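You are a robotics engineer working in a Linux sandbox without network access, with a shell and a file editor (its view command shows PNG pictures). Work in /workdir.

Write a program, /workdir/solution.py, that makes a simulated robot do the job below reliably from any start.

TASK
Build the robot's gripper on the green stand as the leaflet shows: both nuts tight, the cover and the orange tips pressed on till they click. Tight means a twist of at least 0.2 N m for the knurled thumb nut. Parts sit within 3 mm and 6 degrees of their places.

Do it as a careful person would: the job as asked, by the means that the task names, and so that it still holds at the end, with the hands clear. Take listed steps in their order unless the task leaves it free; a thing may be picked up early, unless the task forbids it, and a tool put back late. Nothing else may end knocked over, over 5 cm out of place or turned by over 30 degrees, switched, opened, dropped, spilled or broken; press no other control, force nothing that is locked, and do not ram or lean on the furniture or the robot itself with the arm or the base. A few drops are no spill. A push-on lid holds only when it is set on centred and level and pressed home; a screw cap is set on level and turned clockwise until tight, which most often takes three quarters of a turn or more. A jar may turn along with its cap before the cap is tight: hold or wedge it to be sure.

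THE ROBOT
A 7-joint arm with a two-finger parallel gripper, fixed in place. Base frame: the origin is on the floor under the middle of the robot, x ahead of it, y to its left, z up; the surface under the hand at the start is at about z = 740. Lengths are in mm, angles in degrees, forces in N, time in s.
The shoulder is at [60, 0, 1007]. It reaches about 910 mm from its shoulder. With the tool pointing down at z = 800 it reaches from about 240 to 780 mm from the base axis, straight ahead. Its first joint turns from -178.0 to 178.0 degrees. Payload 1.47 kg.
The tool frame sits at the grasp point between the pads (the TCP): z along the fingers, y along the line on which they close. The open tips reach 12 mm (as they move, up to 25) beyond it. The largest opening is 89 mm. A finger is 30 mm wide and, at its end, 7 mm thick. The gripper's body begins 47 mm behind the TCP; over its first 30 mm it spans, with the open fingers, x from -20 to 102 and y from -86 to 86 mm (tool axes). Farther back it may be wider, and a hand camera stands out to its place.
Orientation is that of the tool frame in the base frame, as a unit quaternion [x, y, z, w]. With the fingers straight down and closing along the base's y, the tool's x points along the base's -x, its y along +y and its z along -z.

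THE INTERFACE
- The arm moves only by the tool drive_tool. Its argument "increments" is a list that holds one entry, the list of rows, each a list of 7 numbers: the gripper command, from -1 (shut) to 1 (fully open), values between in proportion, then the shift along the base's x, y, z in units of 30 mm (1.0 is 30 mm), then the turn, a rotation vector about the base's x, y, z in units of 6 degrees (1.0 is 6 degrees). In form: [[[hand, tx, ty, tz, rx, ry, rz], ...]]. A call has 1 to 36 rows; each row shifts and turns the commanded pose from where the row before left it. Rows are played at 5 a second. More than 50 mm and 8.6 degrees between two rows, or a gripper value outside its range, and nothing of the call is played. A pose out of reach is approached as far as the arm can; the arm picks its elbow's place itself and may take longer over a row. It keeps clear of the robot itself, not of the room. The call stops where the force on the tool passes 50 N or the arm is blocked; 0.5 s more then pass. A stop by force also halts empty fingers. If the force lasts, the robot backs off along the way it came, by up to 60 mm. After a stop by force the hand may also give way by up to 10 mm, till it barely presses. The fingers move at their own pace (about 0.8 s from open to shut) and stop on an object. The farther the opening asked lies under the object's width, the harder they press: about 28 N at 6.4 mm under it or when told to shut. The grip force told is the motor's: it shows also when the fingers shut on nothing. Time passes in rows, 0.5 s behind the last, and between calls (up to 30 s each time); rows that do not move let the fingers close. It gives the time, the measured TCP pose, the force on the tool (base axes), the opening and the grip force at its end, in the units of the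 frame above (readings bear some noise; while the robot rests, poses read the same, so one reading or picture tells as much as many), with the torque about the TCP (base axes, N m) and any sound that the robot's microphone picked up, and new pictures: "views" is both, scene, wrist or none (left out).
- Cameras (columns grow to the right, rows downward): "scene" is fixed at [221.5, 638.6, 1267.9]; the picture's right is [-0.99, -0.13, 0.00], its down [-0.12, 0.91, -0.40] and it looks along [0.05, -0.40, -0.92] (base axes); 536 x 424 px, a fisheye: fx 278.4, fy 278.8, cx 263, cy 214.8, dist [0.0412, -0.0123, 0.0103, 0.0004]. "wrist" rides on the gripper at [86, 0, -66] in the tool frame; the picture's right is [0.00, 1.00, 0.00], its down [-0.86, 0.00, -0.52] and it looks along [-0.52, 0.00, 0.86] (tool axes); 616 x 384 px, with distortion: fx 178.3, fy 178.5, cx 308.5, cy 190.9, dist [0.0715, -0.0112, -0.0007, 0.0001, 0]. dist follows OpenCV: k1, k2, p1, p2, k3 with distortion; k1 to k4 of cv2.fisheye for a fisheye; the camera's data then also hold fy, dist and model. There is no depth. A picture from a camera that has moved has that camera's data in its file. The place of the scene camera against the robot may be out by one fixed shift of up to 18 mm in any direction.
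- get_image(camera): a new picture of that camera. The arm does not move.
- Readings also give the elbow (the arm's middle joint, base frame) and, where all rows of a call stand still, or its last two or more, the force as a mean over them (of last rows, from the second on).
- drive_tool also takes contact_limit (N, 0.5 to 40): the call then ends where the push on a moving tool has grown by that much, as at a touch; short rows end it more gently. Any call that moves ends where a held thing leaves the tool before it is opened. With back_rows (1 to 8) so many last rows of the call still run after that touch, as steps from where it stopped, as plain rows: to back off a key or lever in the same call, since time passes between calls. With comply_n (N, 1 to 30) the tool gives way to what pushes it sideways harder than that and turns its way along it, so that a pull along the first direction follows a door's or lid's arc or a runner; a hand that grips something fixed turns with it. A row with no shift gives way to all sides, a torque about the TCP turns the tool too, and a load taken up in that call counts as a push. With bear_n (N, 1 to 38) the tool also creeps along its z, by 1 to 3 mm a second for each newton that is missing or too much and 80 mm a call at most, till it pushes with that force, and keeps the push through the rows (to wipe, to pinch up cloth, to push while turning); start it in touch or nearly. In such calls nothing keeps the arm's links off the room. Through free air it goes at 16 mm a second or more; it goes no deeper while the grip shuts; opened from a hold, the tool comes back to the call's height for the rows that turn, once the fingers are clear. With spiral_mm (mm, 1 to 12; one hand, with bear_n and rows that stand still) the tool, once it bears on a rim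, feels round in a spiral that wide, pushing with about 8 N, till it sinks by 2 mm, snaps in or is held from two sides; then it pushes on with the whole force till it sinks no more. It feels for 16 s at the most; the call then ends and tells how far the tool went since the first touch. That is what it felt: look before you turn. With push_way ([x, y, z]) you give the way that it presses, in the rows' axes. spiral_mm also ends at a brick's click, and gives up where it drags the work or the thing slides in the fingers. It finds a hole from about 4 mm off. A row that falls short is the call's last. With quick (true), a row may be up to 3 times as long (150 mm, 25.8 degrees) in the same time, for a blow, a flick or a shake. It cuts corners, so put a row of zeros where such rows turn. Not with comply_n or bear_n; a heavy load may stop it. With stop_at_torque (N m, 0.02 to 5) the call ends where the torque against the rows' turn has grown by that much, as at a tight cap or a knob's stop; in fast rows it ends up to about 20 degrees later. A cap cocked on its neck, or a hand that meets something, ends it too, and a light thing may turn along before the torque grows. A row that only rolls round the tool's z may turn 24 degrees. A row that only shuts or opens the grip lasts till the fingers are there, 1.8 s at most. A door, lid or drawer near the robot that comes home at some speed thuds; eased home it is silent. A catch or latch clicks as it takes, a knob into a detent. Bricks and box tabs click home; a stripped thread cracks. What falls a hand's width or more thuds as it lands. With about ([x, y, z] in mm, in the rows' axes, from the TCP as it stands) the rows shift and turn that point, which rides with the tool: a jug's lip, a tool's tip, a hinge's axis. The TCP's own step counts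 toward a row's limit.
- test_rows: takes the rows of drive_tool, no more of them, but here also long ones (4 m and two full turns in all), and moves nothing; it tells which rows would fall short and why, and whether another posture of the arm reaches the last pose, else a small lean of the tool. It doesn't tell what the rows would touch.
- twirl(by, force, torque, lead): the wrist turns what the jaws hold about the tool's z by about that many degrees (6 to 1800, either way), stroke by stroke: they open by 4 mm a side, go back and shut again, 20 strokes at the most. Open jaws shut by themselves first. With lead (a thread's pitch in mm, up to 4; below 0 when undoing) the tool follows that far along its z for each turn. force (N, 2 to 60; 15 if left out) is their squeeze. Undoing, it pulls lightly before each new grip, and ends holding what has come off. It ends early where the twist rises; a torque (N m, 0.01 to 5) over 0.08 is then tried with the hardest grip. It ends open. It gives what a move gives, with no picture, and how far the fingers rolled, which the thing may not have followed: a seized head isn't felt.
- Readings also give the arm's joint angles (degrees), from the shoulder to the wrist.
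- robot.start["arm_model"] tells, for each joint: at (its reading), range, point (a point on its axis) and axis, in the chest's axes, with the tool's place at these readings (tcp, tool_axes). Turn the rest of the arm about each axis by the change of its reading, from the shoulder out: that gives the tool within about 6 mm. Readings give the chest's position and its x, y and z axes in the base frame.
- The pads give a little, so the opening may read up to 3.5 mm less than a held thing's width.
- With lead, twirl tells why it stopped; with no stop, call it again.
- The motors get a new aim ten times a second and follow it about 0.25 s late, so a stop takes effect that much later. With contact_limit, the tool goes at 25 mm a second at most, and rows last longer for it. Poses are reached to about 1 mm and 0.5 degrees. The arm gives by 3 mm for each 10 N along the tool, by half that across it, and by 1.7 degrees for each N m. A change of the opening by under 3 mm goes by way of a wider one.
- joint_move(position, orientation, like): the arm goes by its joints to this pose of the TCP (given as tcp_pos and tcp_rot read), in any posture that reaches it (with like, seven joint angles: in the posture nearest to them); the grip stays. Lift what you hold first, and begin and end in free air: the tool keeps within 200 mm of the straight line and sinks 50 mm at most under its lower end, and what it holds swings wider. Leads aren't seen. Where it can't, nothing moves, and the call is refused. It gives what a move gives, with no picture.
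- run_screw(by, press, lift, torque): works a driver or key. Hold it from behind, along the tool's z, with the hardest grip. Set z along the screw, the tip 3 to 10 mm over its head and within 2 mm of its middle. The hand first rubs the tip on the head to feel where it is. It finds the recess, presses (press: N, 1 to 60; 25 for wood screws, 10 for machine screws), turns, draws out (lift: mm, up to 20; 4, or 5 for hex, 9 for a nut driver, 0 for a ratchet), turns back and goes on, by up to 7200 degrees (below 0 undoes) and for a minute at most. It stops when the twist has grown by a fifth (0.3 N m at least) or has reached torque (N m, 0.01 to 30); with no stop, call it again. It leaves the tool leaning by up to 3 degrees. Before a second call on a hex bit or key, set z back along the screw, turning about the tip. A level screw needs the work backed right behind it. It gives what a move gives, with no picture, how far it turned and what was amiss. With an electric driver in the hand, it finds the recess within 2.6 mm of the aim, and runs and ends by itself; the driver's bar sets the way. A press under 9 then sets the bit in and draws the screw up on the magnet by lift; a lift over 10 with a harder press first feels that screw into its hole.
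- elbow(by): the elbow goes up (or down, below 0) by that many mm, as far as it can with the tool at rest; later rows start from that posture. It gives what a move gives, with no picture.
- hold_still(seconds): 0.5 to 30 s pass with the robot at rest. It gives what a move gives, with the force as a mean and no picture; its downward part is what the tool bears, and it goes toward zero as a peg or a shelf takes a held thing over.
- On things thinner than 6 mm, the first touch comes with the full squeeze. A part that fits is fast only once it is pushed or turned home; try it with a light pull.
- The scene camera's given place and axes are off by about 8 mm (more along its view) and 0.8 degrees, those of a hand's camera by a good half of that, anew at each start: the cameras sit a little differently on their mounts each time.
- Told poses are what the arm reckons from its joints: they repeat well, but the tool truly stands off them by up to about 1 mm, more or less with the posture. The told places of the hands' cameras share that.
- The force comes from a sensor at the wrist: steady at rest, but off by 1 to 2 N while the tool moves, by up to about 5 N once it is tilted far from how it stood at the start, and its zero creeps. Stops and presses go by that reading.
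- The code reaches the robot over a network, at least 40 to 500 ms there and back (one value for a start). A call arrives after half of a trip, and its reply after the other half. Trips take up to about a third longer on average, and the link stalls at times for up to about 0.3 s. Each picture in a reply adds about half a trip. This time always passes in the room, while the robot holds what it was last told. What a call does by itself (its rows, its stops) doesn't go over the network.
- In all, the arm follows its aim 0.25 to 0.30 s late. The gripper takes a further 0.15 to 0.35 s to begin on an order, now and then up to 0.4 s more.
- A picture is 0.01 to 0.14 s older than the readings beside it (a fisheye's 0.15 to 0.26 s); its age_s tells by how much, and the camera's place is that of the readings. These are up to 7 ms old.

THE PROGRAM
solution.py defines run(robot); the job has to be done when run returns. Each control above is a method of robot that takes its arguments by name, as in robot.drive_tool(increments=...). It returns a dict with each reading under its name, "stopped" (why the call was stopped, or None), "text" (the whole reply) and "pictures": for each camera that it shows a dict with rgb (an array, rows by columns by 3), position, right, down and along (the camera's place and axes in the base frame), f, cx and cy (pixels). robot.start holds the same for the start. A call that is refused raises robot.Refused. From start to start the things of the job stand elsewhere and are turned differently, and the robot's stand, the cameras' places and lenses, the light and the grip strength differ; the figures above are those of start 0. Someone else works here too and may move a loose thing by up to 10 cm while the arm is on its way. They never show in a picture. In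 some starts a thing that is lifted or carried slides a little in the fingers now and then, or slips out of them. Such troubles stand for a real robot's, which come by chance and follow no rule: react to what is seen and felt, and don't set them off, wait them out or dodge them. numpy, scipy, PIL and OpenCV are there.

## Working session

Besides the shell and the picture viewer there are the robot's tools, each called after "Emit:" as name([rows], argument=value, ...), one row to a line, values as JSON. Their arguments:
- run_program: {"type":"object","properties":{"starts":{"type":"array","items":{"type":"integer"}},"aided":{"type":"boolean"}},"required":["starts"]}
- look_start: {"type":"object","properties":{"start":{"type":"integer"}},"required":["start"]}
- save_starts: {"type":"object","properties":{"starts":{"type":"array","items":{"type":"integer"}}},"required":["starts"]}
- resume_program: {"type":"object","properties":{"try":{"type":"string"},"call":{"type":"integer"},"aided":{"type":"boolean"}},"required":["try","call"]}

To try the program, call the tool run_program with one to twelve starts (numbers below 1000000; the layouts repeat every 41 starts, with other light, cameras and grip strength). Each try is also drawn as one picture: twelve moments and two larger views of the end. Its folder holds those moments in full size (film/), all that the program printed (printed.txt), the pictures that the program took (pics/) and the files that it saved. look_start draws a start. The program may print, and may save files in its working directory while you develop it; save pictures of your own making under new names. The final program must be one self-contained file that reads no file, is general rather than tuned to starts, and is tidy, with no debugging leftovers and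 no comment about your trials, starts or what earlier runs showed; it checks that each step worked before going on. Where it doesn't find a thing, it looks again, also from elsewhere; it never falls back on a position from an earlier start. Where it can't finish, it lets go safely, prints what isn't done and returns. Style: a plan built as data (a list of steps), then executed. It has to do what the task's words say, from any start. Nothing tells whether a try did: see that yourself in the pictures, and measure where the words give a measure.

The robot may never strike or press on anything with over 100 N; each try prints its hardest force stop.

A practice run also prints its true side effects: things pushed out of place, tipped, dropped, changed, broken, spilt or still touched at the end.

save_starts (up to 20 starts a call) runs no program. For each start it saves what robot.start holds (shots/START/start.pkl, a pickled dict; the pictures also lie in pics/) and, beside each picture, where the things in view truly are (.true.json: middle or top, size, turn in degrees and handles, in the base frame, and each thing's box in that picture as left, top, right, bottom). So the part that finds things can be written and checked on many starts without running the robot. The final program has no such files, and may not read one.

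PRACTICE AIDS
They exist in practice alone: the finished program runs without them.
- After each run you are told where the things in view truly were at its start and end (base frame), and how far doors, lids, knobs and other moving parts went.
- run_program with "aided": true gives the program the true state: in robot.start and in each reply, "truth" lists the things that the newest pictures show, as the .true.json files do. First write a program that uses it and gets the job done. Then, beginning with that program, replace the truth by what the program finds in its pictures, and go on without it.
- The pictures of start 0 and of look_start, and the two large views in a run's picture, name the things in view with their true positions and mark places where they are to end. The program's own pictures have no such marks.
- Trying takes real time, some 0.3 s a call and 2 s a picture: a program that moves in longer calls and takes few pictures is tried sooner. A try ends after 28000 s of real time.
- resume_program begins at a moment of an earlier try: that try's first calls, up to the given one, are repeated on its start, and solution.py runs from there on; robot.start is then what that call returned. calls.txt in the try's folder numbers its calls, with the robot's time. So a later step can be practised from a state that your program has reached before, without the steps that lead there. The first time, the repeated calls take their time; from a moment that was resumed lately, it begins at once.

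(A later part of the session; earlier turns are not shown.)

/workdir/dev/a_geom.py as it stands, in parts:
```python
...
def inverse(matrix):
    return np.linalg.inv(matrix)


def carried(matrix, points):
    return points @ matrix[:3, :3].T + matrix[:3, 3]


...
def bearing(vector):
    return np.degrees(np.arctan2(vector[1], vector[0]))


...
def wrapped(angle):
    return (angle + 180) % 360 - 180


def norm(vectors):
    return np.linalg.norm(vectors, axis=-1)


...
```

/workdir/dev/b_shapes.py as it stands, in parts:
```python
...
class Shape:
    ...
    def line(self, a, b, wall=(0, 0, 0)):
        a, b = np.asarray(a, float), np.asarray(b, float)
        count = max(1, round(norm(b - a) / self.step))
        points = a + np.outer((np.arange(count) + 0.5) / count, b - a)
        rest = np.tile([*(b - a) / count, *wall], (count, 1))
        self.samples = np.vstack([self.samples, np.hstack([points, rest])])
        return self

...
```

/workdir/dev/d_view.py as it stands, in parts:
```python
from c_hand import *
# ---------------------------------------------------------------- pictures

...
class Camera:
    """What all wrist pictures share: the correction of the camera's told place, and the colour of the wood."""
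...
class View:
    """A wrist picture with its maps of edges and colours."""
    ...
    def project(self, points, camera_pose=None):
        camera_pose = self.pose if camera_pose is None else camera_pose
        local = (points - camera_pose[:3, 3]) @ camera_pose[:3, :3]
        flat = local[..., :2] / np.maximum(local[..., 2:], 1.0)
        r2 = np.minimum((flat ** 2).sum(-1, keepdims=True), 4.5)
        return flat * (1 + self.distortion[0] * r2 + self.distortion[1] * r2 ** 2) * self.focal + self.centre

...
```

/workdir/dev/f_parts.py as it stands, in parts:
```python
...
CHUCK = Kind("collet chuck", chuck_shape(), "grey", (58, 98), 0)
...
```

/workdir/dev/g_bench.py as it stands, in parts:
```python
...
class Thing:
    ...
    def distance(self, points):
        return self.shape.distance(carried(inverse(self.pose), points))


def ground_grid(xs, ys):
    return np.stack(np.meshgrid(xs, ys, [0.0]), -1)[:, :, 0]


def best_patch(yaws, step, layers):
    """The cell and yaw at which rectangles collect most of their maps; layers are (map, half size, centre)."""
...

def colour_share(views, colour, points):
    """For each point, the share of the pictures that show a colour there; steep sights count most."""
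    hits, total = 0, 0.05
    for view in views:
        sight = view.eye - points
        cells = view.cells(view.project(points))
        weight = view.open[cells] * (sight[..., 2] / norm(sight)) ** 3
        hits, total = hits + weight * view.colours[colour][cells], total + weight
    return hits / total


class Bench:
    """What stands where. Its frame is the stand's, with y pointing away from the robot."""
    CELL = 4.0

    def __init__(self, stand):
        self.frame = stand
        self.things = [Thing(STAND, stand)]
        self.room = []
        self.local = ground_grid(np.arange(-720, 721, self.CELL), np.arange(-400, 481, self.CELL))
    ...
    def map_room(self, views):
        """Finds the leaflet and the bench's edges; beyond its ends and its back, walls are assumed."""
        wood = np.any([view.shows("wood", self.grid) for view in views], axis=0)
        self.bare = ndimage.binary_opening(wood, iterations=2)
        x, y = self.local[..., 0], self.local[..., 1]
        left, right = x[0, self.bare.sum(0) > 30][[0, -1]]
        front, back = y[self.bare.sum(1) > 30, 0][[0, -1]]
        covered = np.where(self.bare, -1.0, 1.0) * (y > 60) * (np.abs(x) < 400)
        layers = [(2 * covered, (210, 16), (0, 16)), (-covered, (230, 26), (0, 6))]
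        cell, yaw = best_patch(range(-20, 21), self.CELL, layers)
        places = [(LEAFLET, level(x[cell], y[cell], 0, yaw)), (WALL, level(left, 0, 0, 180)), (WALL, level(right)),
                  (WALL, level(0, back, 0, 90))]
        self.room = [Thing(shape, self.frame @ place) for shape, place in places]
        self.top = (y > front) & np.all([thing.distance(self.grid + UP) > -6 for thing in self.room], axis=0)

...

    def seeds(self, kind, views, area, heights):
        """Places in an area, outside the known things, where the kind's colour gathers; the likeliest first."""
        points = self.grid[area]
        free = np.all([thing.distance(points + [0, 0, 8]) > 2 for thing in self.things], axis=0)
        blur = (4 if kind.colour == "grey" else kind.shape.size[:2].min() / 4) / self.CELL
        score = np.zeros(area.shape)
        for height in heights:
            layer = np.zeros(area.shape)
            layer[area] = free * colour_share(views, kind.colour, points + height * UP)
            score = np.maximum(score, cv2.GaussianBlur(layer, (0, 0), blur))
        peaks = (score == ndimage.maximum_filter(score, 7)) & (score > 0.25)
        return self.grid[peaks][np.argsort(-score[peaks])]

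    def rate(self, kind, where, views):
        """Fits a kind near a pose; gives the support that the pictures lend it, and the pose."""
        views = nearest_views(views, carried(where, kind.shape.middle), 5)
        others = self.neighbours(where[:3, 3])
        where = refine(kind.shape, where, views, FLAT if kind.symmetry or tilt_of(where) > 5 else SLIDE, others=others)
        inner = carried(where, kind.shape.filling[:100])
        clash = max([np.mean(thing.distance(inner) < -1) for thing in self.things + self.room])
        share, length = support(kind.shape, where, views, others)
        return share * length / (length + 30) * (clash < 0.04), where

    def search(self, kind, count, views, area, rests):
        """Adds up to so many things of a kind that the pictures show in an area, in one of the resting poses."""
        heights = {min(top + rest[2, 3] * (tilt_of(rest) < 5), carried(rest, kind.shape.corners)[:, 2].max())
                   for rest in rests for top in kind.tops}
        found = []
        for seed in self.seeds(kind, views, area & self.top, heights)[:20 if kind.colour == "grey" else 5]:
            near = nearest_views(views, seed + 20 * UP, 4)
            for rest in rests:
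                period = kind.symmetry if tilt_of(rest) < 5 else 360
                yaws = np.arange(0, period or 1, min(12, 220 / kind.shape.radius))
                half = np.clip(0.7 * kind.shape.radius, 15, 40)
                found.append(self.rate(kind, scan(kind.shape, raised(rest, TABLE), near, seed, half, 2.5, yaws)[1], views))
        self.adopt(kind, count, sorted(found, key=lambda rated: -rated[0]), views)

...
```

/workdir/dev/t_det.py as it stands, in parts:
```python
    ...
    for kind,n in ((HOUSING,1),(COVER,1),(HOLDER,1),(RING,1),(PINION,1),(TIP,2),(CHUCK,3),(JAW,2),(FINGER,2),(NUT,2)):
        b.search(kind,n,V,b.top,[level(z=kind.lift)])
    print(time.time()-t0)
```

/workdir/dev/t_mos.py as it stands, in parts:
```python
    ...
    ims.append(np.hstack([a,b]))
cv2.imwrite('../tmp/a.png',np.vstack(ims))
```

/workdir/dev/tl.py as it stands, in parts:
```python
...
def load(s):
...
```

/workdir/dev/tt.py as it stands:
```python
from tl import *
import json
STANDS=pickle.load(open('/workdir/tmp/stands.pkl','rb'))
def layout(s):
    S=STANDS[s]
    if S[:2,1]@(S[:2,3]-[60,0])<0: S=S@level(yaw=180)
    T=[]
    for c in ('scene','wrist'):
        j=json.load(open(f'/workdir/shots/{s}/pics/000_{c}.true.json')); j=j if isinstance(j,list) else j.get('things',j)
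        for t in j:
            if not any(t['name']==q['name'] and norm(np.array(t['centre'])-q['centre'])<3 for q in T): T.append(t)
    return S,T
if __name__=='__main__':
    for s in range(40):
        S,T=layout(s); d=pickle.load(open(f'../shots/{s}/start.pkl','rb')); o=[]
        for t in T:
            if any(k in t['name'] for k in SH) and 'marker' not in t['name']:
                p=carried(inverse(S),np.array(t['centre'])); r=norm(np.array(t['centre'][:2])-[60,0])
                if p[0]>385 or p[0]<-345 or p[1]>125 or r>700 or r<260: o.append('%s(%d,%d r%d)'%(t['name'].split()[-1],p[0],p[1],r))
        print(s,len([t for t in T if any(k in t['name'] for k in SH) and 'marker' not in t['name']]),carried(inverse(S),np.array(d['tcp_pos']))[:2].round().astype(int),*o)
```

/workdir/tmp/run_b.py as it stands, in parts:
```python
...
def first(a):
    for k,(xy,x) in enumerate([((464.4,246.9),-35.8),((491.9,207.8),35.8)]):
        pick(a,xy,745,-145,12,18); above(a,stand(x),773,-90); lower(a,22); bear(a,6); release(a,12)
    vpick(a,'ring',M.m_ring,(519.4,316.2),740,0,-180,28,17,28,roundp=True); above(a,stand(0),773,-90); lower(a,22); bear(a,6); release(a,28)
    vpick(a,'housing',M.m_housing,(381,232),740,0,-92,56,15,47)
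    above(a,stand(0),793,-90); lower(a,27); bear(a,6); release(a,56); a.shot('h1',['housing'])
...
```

View /workdir/tmp/a.png

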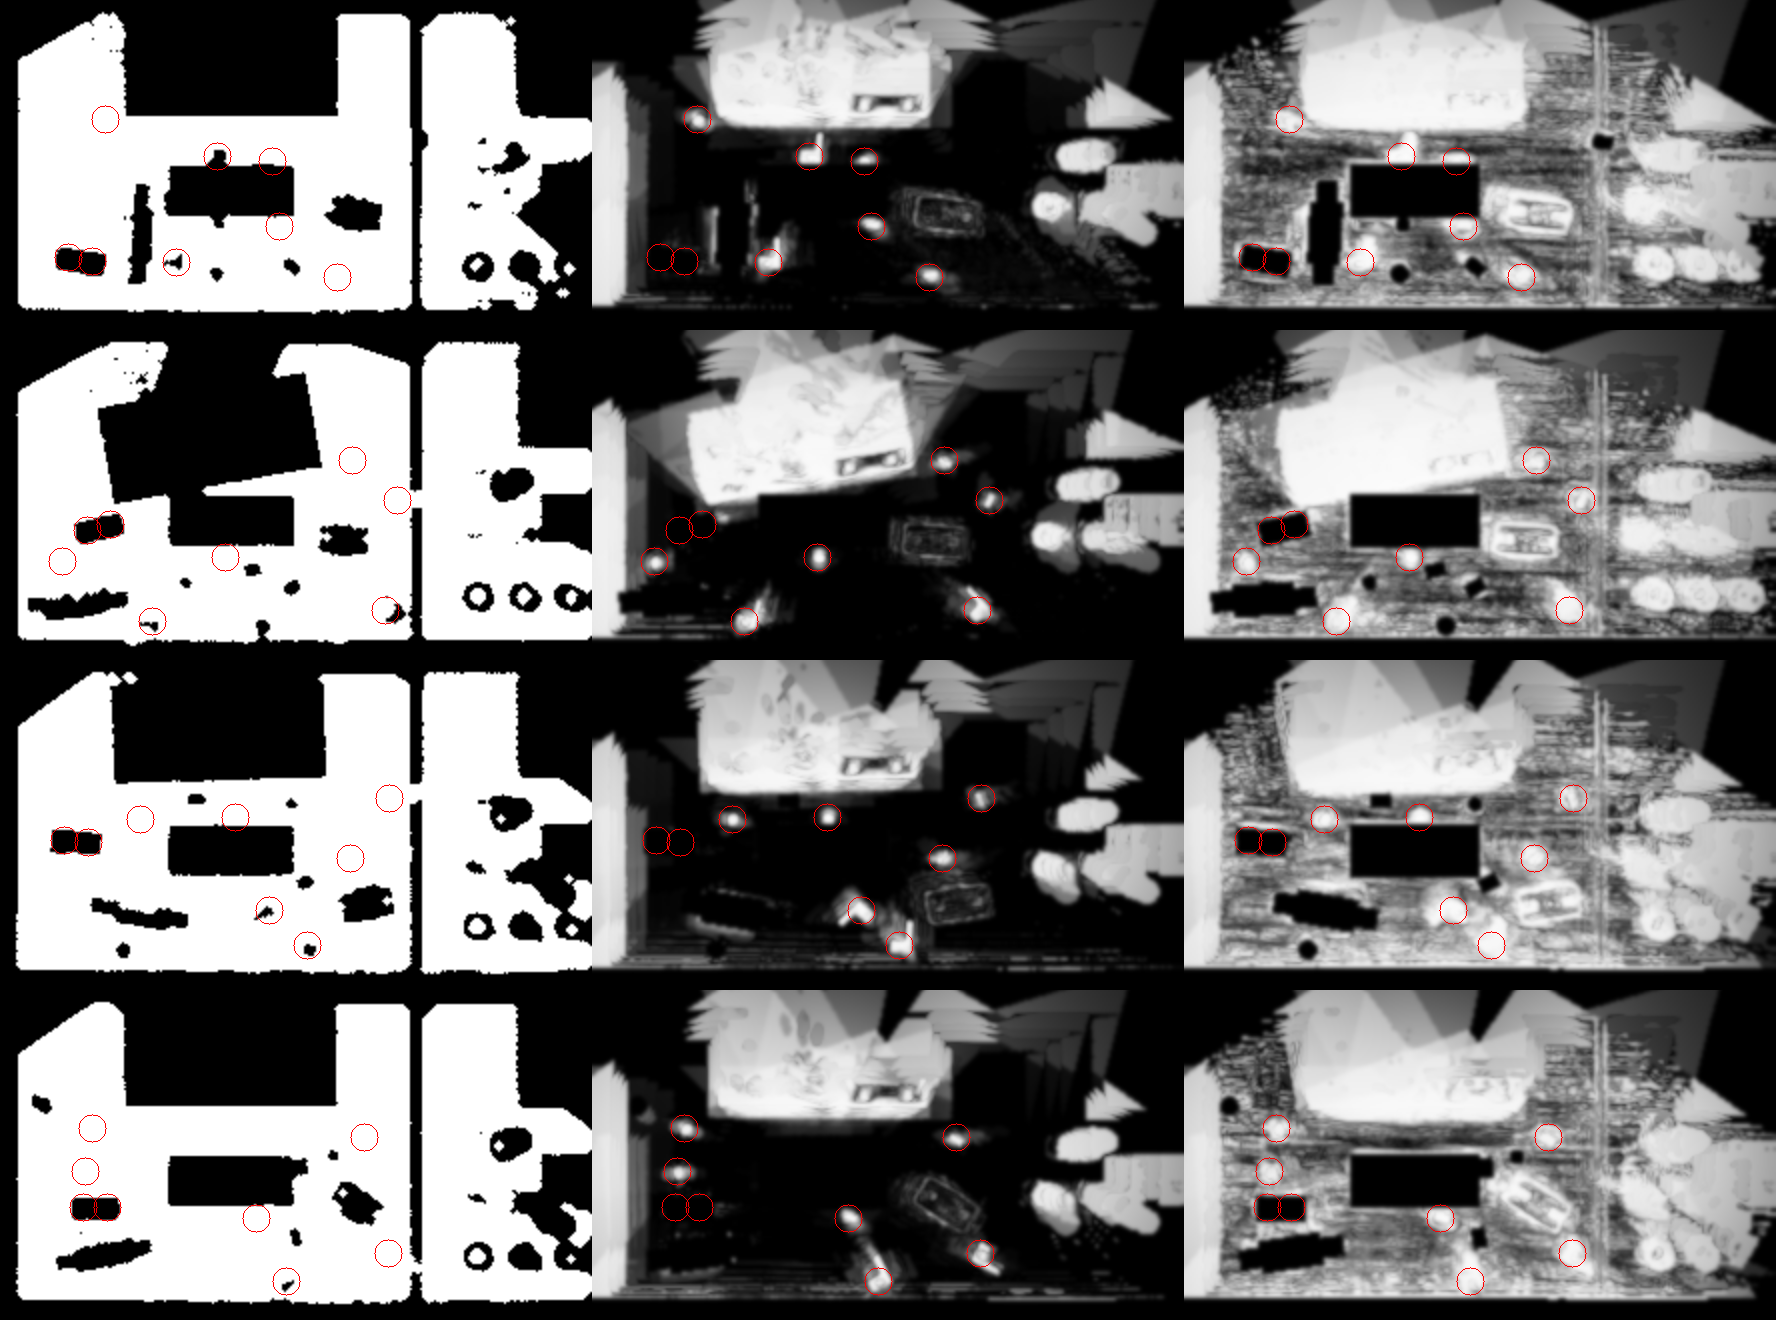

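```bash
cd /workdir/dev; cat > /tmp/x.py <<'E'
import sys; sys.path.insert(0,'/workdir/dev')
from tt import *
o=[];zs=set()
for s in range(40):
    S,T=layout(s)
    for t in T:
        if 'leaflet' in t['name']: o.append('%d:%s %d'%(s,carried(inverse(S),np.array(t['centre']))[:2].round().astype(int),wrapped(t['yaw']-bearing(S[:,0]))))
        if 'housing' in t['name']: zs.add(t['foot_top_z'][0])
    d=pickle.load(open(f'../shots/{s}/start.pkl','rb')); zs.add(d['chest position'][2]); zs.add(d['arm_model']['point'][0][0])
print(' | '.join(o)); print(zs)
print(sorted({t['name'] for s in range(40) for t in layout(s)[1]}))
E
python /tmp/x.py
```

```text
1:[ -6 247] 0 | 7:[  7 224] 1 | 13:[ -4 246] 0 | 14:[ -4 243] 0 | 22:[-85 232] 0 | 23:[ -9 231] -2 | 24:[  4 235] 0 | 30:[-28 237] 2 | 32:[ -3 214] 0 | 36:[  4 240] 0
{740.0, 1006.9, 1007.2, 1007.0, 1006.8, 1007.1, 1006.7, 60.0}
['aluminium gripper finger', 'bare collet chuck', 'black gripper housing', 'blue gripper cover', 'brass centring ring', 'brass pinion', 'cover rest', 'dowel block', 'green marker ring', 'gripper leaflet', 'knurled thumb nut', 'orange grip tip', 'red marker ring', 'steel dowel pin', 'toothed steel jaw']
```

```bash
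cd /workdir/dev; cat > /tmp/x.py <<'E'
import sys; sys.path.insert(0,'/workdir/dev')
from tt import *
ims=[]
for s in range(40):
    S,T=layout(s); d=pickle.load(open(f'../shots/{s}/start.pkl','rb')); v=View(d,Camera(d['pictures']['wrist']))
    P=np.stack(np.meshgrid(np.arange(-480,480,4.),np.arange(400,-260,-4.),[0]),-1)[:,:,0]; uv=v.project(carried(S,P)).astype(np.float32)
    im=cv2.remap(v.rgb[:,:,::-1].copy(),uv,None,cv2.INTER_LINEAR); cv2.line(im,(0,(400-146)//4),(239,(400-146)//4),(0,0,255))
    cv2.putText(im,str(s),(4,20),0,0.6,(0,255,255),1); ims.append(im)
cv2.imwrite('../tmp/a.png',np.vstack([np.hstack(ims[i:i+8]) for i in range(0,40,8)]))
D=pickle.load(open('../runs/015_start27/data.pkl','rb'))
print([[t['centre'] for t in d['truth'] if 'leaflet' in t['name']] for d in D])
E
python /tmp/x.py
```

```text
[[], [[524.0, 682.0, 873.0]], [[524.0, 682.0, 873.0]], [[524.0, 682.0, 873.0]], [[524.0, 682.0, 873.0]], [[524.0, 682.0, 873.0]], [[524.0, 682.0, 873.0]], [[524.0, 682.0, 873.0]], [[524.0, 682.0, 873.0]], [[524.0, 682.0, 873.0]], [[524.0, 682.0, 873.0]], [[524.0, 682.0, 873.0]], [], [], [], [], [[524.0, 682.0, 873.0]]]
```

View /workdir/tmp/a.png

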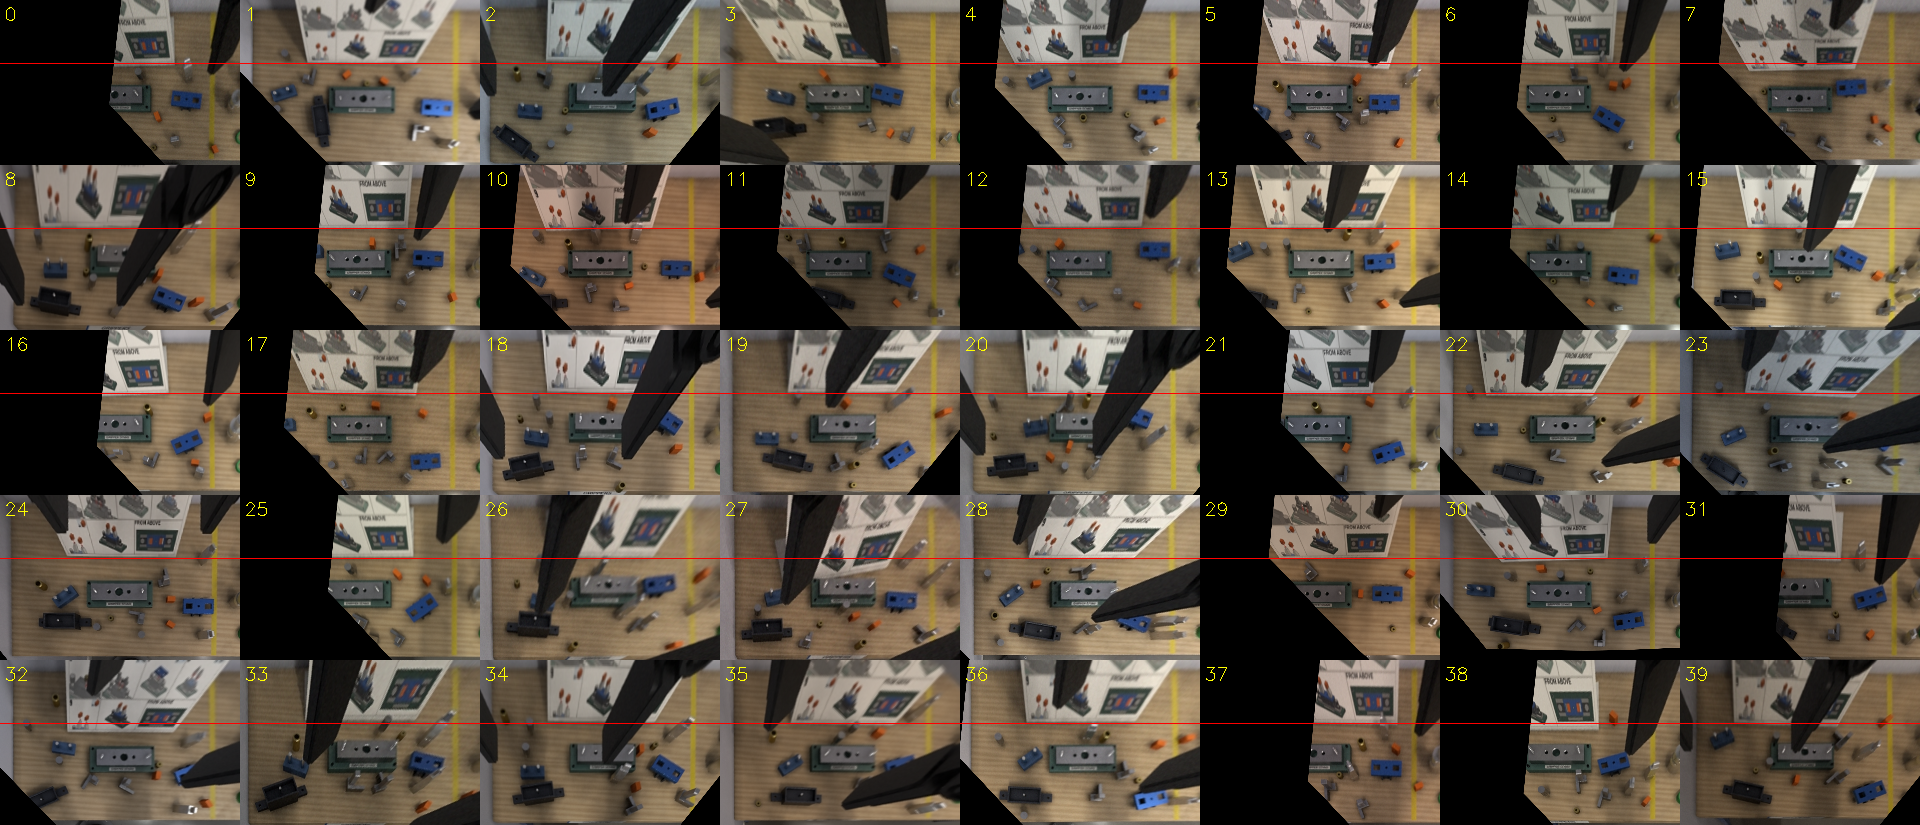

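```bash
cd /workdir/dev; python - <<'E'
s=open('g_bench.py').read()
a=s.index('def colour_share'); b=s.index('class Bench')
s=s[:a]+s[b:]
s=s.replace('''        return self.shape.distance(carried(inverse(self.pose), points))
''','''        return self.shape.distance(carried(inverse(self.pose), points))

    def covers(self, ground, margin):
        """Which points of the bench top lie under this thing or within a margin of it."""
        covered = norm(ground - self.middle) < self.shape.radius + 20
        covered[covered] = np.minimum(*(self.distance(ground[covered] + z * UP) for z in (6, 16))) < margin
        return covered
''')
s=s.replace("(y > 60) * (np.abs(x) < 400)","(y > 10) * (np.abs(x) < 400)")
s=s.replace("        self.top = (y > front) & np.all([thing.distance(self.grid + UP) > -6 for thing in self.room], axis=0)","        self.top = (y > front) & ~np.any([thing.covers(self.grid, 0) for thing in self.room], axis=0)")
s=s.replace('''        covered = np.where(self.bare, -1.0, 1.0) * (y > 10) * (np.abs(x) < 400)
''','''        covered = np.where(self.bare, -1.0, 1.0) * (y > 10) * (np.abs(x) < 400) * ~self.things[0].covers(self.grid, 4)
''')
a=s.index('    def seeds'); b=s.index('    def rate')
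s=s[:a]+'''    def cell(self, points):
        index = np.round((carried(inverse(self.frame), points) - self.local[0, 0]) / self.CELL).astype(int)
        return index[..., 1].clip(0, len(self.grid) - 1), index[..., 0].clip(0, len(self.grid[0]) - 1)

    def colour_share(self, views, colour, points, free):
        """For each point, the share of the pictures that show a colour there in front of free bench top."""
        hits, total = 0, 0.1
        for view in views:
            sight = view.eye - points
            behind = points - sight * (points[:, 2:] - TABLE) / sight[:, 2:]
            cells = view.cells(view.project(points))
            weight = view.open[cells] * free[self.cell(behind)] * (sight[:, 2] / norm(sight)) ** 3
            hits, total = hits + weight * view.colours[colour][cells], total + weight
        return hits / total

    def seeds(self, kind, views, area, heights):
        """Places in an area, outside the known things, where the kind's colour gathers; the likeliest first."""
        free = self.top & ~np.any([thing.covers(self.grid, 4) for thing in self.things], axis=0)
        area = area & free
        blur = (4 if kind.colour == "grey" else kind.shape.size[:2].min() / 4) / self.CELL
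        score = np.zeros(area.shape)
        for height in heights:
            layer = np.zeros(area.shape)
            layer[area] = self.colour_share(views, kind.colour, self.grid[area] + height * UP, free)
            score = np.maximum(score, cv2.GaussianBlur(layer, (0, 0), blur))
        peaks = (score == ndimage.maximum_filter(score, 9)) & (score > 0.25)
        return self.grid[peaks][np.argsort(-score[peaks])]

'''+s[b:]
s=s.replace("self.seeds(kind, views, area & self.top, heights)[:20 if kind.colour == \"grey\" else 5]","self.seeds(kind, views, area, heights)[:16 if kind.colour == \"grey\" else 5]")
open('g_bench.py','w').write(s)
s=open('t_det.py').read()
s=s.replace("b.search(kind,n,V,b.top,","b.search(kind,n,V,(norm(b.grid[...,:2]-[60,0])<900)&(np.abs(b.local[...,0])<(600 if kind is CHUCK else 500)),")
open('t_det.py','w').write(s)
E
export OMP_NUM_THREADS=1 OPENBLAS_NUM_THREADS=1
(python -m cProfile -s tottime t_det.py 1 14 23 > /tmp/o1 2>&1 & python t_det.py 27 30 34 > /tmp/o2 2>&1; wait; head -56 /tmp/o1 | cut -c1-150; cat /tmp/o2| cut -c1-150)
```

```text
start 1 [([16.0, 148.0], -1), ([-420.0, 0.0], 180), ([568.0, 0.0], 0), ([0.0, 352.0], 90)] -236.0
start 1 [([0.0, 148.0], -1), ([-424.0, 0.0], 180), ([648.0, 0.0], 0), ([0.0, 356.0], 90)] -236.0
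  housing        1 *0.42 [-153  -82]
  cover          2 *0.51 [282 -30] |  0.19 [-288   32]
  dowel block    2 *0.55 [-298   25] | *0.55 [-298   25]
  centring ring  5 *0.41 [-327 -141] |  0.10 [375 169] |  0.10 [394 249] |  0.09 [392 120]
  pinion         5 *0.41 [19 62] |  0.20 [371 269] |  0.18 [371 236] |  0.13 [371 176]
  orange tip     2 *0.61 [-59  95] | *0.54 [81 70]
  collet chuck   16 *0.40 [450 -30] | *0.40 [450 -30] | *0.34 [500  70] | *0.34 [550 -31] |  0.29 [600  19] | *0.26 [551 -31]
  jaw            16 *0.48 [-206   74] | *0.48 [-206   74] | *0.47 [ 220 -108] |  0.21 [ 206 -104] |  0.16 [178  87]
  finger         16 *0.47 [ 311 -165] | *0.47 [173  91] |  0.20 [502 -44] |  0.16 [-291  164] |  0.15 [203 -15]
  thumb nut      16 *0.55 [-285  162] | *0.49 [-312  -39] |  0.20 [-134   -1] |  0.17 [260  -1] |  0.08 [-353 -243]
28.74438714981079
start 14 [([12.0, 148.0], 1), ([-420.0, 0.0], 180), ([568.0, -0.0], 0), ([0.0, 348.0], 90)] -236.0
start 14 [([0.0, 148.0], -1), ([-424.0, 0.0], 180), ([648.0, 0.0], 0), ([0.0, 352.0], 90)] -236.0
  housing        2 *0.48 [-180  -85] | *0.48 [-180  -85]
  cover          2 *0.50 [246 -46] |  0.23 [-305 -145]
  dowel block    1 *0.51 [-297 -139]
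  centring ring  5 *0.45 [ -29 -165] |  0.18 [368 105] |  0.12 [367 295] |  0.12 [368  77]
  pinion         5 *0.41 [-23 -66] |  0.24 [367 104] |  0.20 [371 266] |  0.15 [371  47]
  orange tip     2 *0.58 [376 100] | *0.54 [ 120 -150]
  collet chuck   16 *0.42 [451 -30] | *0.42 [451 -30] | *0.41 [500  70] | *0.41 [500  70] |  0.36 [551 -30] |  0.24 [537 -24]
  jaw            16 *0.56 [-25  67] | *0.50 [-106 -143] |  0.22 [ 213 -173] |  0.18 [-231 -131] |  0.00 [102 -67]
  finger         16 *0.54 [ 99 -72] | *0.46 [ 216 -173] |  0.17 [-253  140] |  0.17 [-135  132] |  0.15 [496 -39]
  thumb nut      16 *0.53 [84 58] | *0.43 [-249  140] |  0.25 [500 -30] |  0.19 [-243 -140] |  0.18 [-154    7]
30.498994827270508
start 23 [([4.0, 136.0], -2), ([-424.0, 0.0], 180), ([600.0, 0.0], 0), ([-0.0, 328.0], 90)] -236.0
start 23 [([-12.0, 136.0], -2), ([-424.0, 0.0], 180), ([716.0, 0.0], 0), ([0.0, 352.0], 90)] -236.0
  housing        2 *0.56 [-300 -160] |  0.11 [-119 -153]
  cover          2 *0.75 [266 -27] |  0.24 [-257  -19]
  dowel block    2 *0.59 [-265  -30] | *0.59 [-265  -30]
  centring ring  5 *0.57 [-117  -86] |  0.18 [374  56] |  0.14 [375 311] |  0.12 [375  23]
  pinion         5 *0.50 [ 170 -196] |  0.22 [371 257] |  0.20 [371  57] |  0.16 [389 -33]
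  orange tip     2 *0.73 [168  51] | *0.68 [384  86]
  collet chuck   16 *0.54 [450 -30] | *0.54 [450 -30] | *0.53 [500  70] | *0.53 [500  70] | *0.43 [550 -30] |  0.28 [558 159]
  jaw            16 *0.66 [ -75 -141] | *0.60 [ 311 -124] | *0.59 [ 311 -124] |  0.19 [  94 -179] |  0.19 [  65 -241]
  finger         16 *0.65 [  62 -210] | *0.64 [  91 -129] |  0.25 [-294 -213] |  0.19 [-119   69] |  0.18 [-345 -213]
  thumb nut      9 *0.71 [-151   68] | *0.57 [-320  140] |  0.15 [-242  197] |  0.12 [ 116 -154] |  0.12 [465  10]
29.11479949951172
         8966986 function calls (8950550 primitive calls) in 92.914 seconds

   Ordered by: internal time

   ncalls  tottime  percall  cumtime  percall filename:lineno(function)
      258   40.061    0.155   77.039    0.299 d_view.py:210(scan)
   223204   16.468    0.000   16.471    0.000 _methods.py:98(_clip)
   779619    7.773    0.000    7.773    0.000 {method 'reduce' of 'numpy.ufunc' objects}
    43353    4.460    0.000    9.280    0.000 b_shapes.py:89(hides)
   204422    4.224    0.000    5.443    0.000 d_view.py:57(project)
   215972    3.076    0.000    3.076    0.000 {method 'astype' of 'numpy.ndarray' objects}
     1167    2.885    0.002    2.885    0.002 {filter2D}
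    30329    1.231    0.000    2.877    0.000 d_view.py:98(edge_maps)
    47015    0.975    0.000   19.775    0.000 d_view.py:89(cells)
    19422    0.928    0.000    0.928    0.000 {remap}
   186491    0.852    0.000    0.852    0.000 a_geom.py:33(carried)
    37778    0.838    0.000   10.341    0.000 b_shapes.py:99(shown)
start 27 [([-4.0, 72.0], 11), ([-420.0, 0.0], 180), ([576.0, 0.0], 0), ([0.0, 352.0], 90)] -236.0
start 27 [([-28.0, 72.0], 10), ([-424.0, 0.0], 180), ([720.0, 0.0], 0), ([-0.0, 356.0], 90)] -236.0
  housing        3 *0.67 [-300 -157] | *0.67 [-300 -157] |  0.14 [ 295 -200]
  cover          2 *0.60 [221 -39] |  0.25 [-266  -10]
  dowel block    2 *0.62 [-261  -16] | *0.62 [-261  -16]
  centring ring  5 *0.66 [  64 -210] |  0.26 [ -93 -120] |  0.17 [348   7] |  0.12 [375 177]
  pinion         5 *0.57 [ -90 -123] |  0.19 [370  10] |  0.18 [370 -10] |  0.17 [370 182]
  orange tip     2 *0.74 [ 42 -98] | *0.69 [ 121 -133]
  collet chuck   16 *0.53 [500  69] | *0.52 [450 -31] | *0.52 [500  69] |  0.52 [550 -31] |  0.32 [597  16] |  0.28 [538 -26]
  jaw            16 *0.71 [-153 -202] | *0.66 [ 313 -180] |  0.37 [-149 -188] |  0.24 [238 123] |  0.21 [372  39]
  finger         16 *0.53 [337  39] | *0.50 [245 121] |  0.16 [-293  159] |  0.13 [-341 -199] |  0.00 [-15 -45]
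  thumb nut      13 *0.77 [ -8 -74] | *0.56 [-334  -84] |  0.22 [500 -37] |  0.19 [-269   94] |  0.19 [432  15]
33.09343981742859
start 30 [([-28.0, 140.0], 2), ([-424.0, -0.0], 180), ([580.0, 0.0], 0), ([0.0, 356.0], 90)] -232.0
start 30 [([-24.0, 140.0], 2), ([-424.0, -0.0], 180), ([720.0, 0.0], 0), ([0.0, 356.0], 90)] -240.0
  housing        3 *0.62 [-178 -121] | *0.62 [-178 -121] |  0.11 [ 155 -226]
  cover          2 *0.59 [ 268 -105] |  0.26 [-308    8]
  dowel block    2 *0.54 [-307   17] | *0.54 [-306   17]
  centring ring  5 *0.63 [-214 -199] |  0.21 [113  90] |  0.15 [373 233] |  0.13 [374 149]
  pinion         5 *0.53 [121  93] |  0.22 [372 248] |  0.18 [371 157] |  0.15 [370 -31]
  orange tip     2 *0.71 [-69 100] | *0.64 [147 -63]
  collet chuck   16 *0.53 [501  68] | *0.52 [451 -31] | *0.52 [451 -31] |  0.48 [551 -32] |  0.39 [560 155] |  0.26 [462 -35]
  jaw            16 *0.67 [ 157 -190] | *0.62 [  80 -120] |  0.22 [311 108] |  0.19 [  63 -245] |  0.18 [ 215 -244]
  finger         16 *0.56 [319 105] | *0.54 [242 -17] |  0.17 [-164  118] |  0.14 [-129 -250] |  0.12 [-206   40]
  thumb nut      16 *0.77 [11 66] | *0.47 [-180   62] |  0.15 [  78 -232] |  0.15 [202 212] |  0.14 [204 190]
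33.25186491012573
start 34 [([16.0, 148.0], 1), ([-424.0, -0.0], 180), ([580.0, 0.0], 0), ([0.0, 352.0], 90)] -236.0
start 34 [([0.0, 148.0], -1), ([-424.0, -0.0], 180), ([716.0, 0.0], 0), ([0.0, 352.0], 90)] -240.0
  housing        2 *0.58 [-246 -143] |  0.15 [ 152 -239]
  cover          2 *0.54 [245 -48] |  0.24 [-267  -64]
  dowel block    2 *0.63 [-268  -56] | *0.63 [-268  -56]
  centring ring  5 *0.58 [-371  149] |  0.14 [374  -1] |  0.14 [373 229] |  0.12 [373 119]
  pinion         5 *0.49 [205  49] |  0.23 [371 246] |  0.15 [370 -30] |  0.13 [370   7]
  orange tip     2 *0.67 [141  28] | *0.59 [ 129 -113]
  collet chuck   16 *0.48 [550 -31] | *0.46 [450 -30] | *0.44 [450 -31] | *0.40 [500  68] |  0.35 [559 154] |  0.24 [461 -34]
  jaw            16 *0.62 [ 114 -201] | *0.62 [ 114 -201] | *0.56 [ 317 -146] | *0.56 [ 317 -146] |  0.43 [ 112 -198]
  finger         16 *0.65 [ 53 -77] | *0.56 [269  86] |  0.17 [-126  131] |  0.15 [-274   99] |  0.14 [ -31 -220]
  thumb nut      16 *0.55 [-288   16] | *0.52 [-273  103] |  0.15 [245 216] |  0.14 [ 387 -233] |  0.12 [ 463 -232]
28.445528984069824
```

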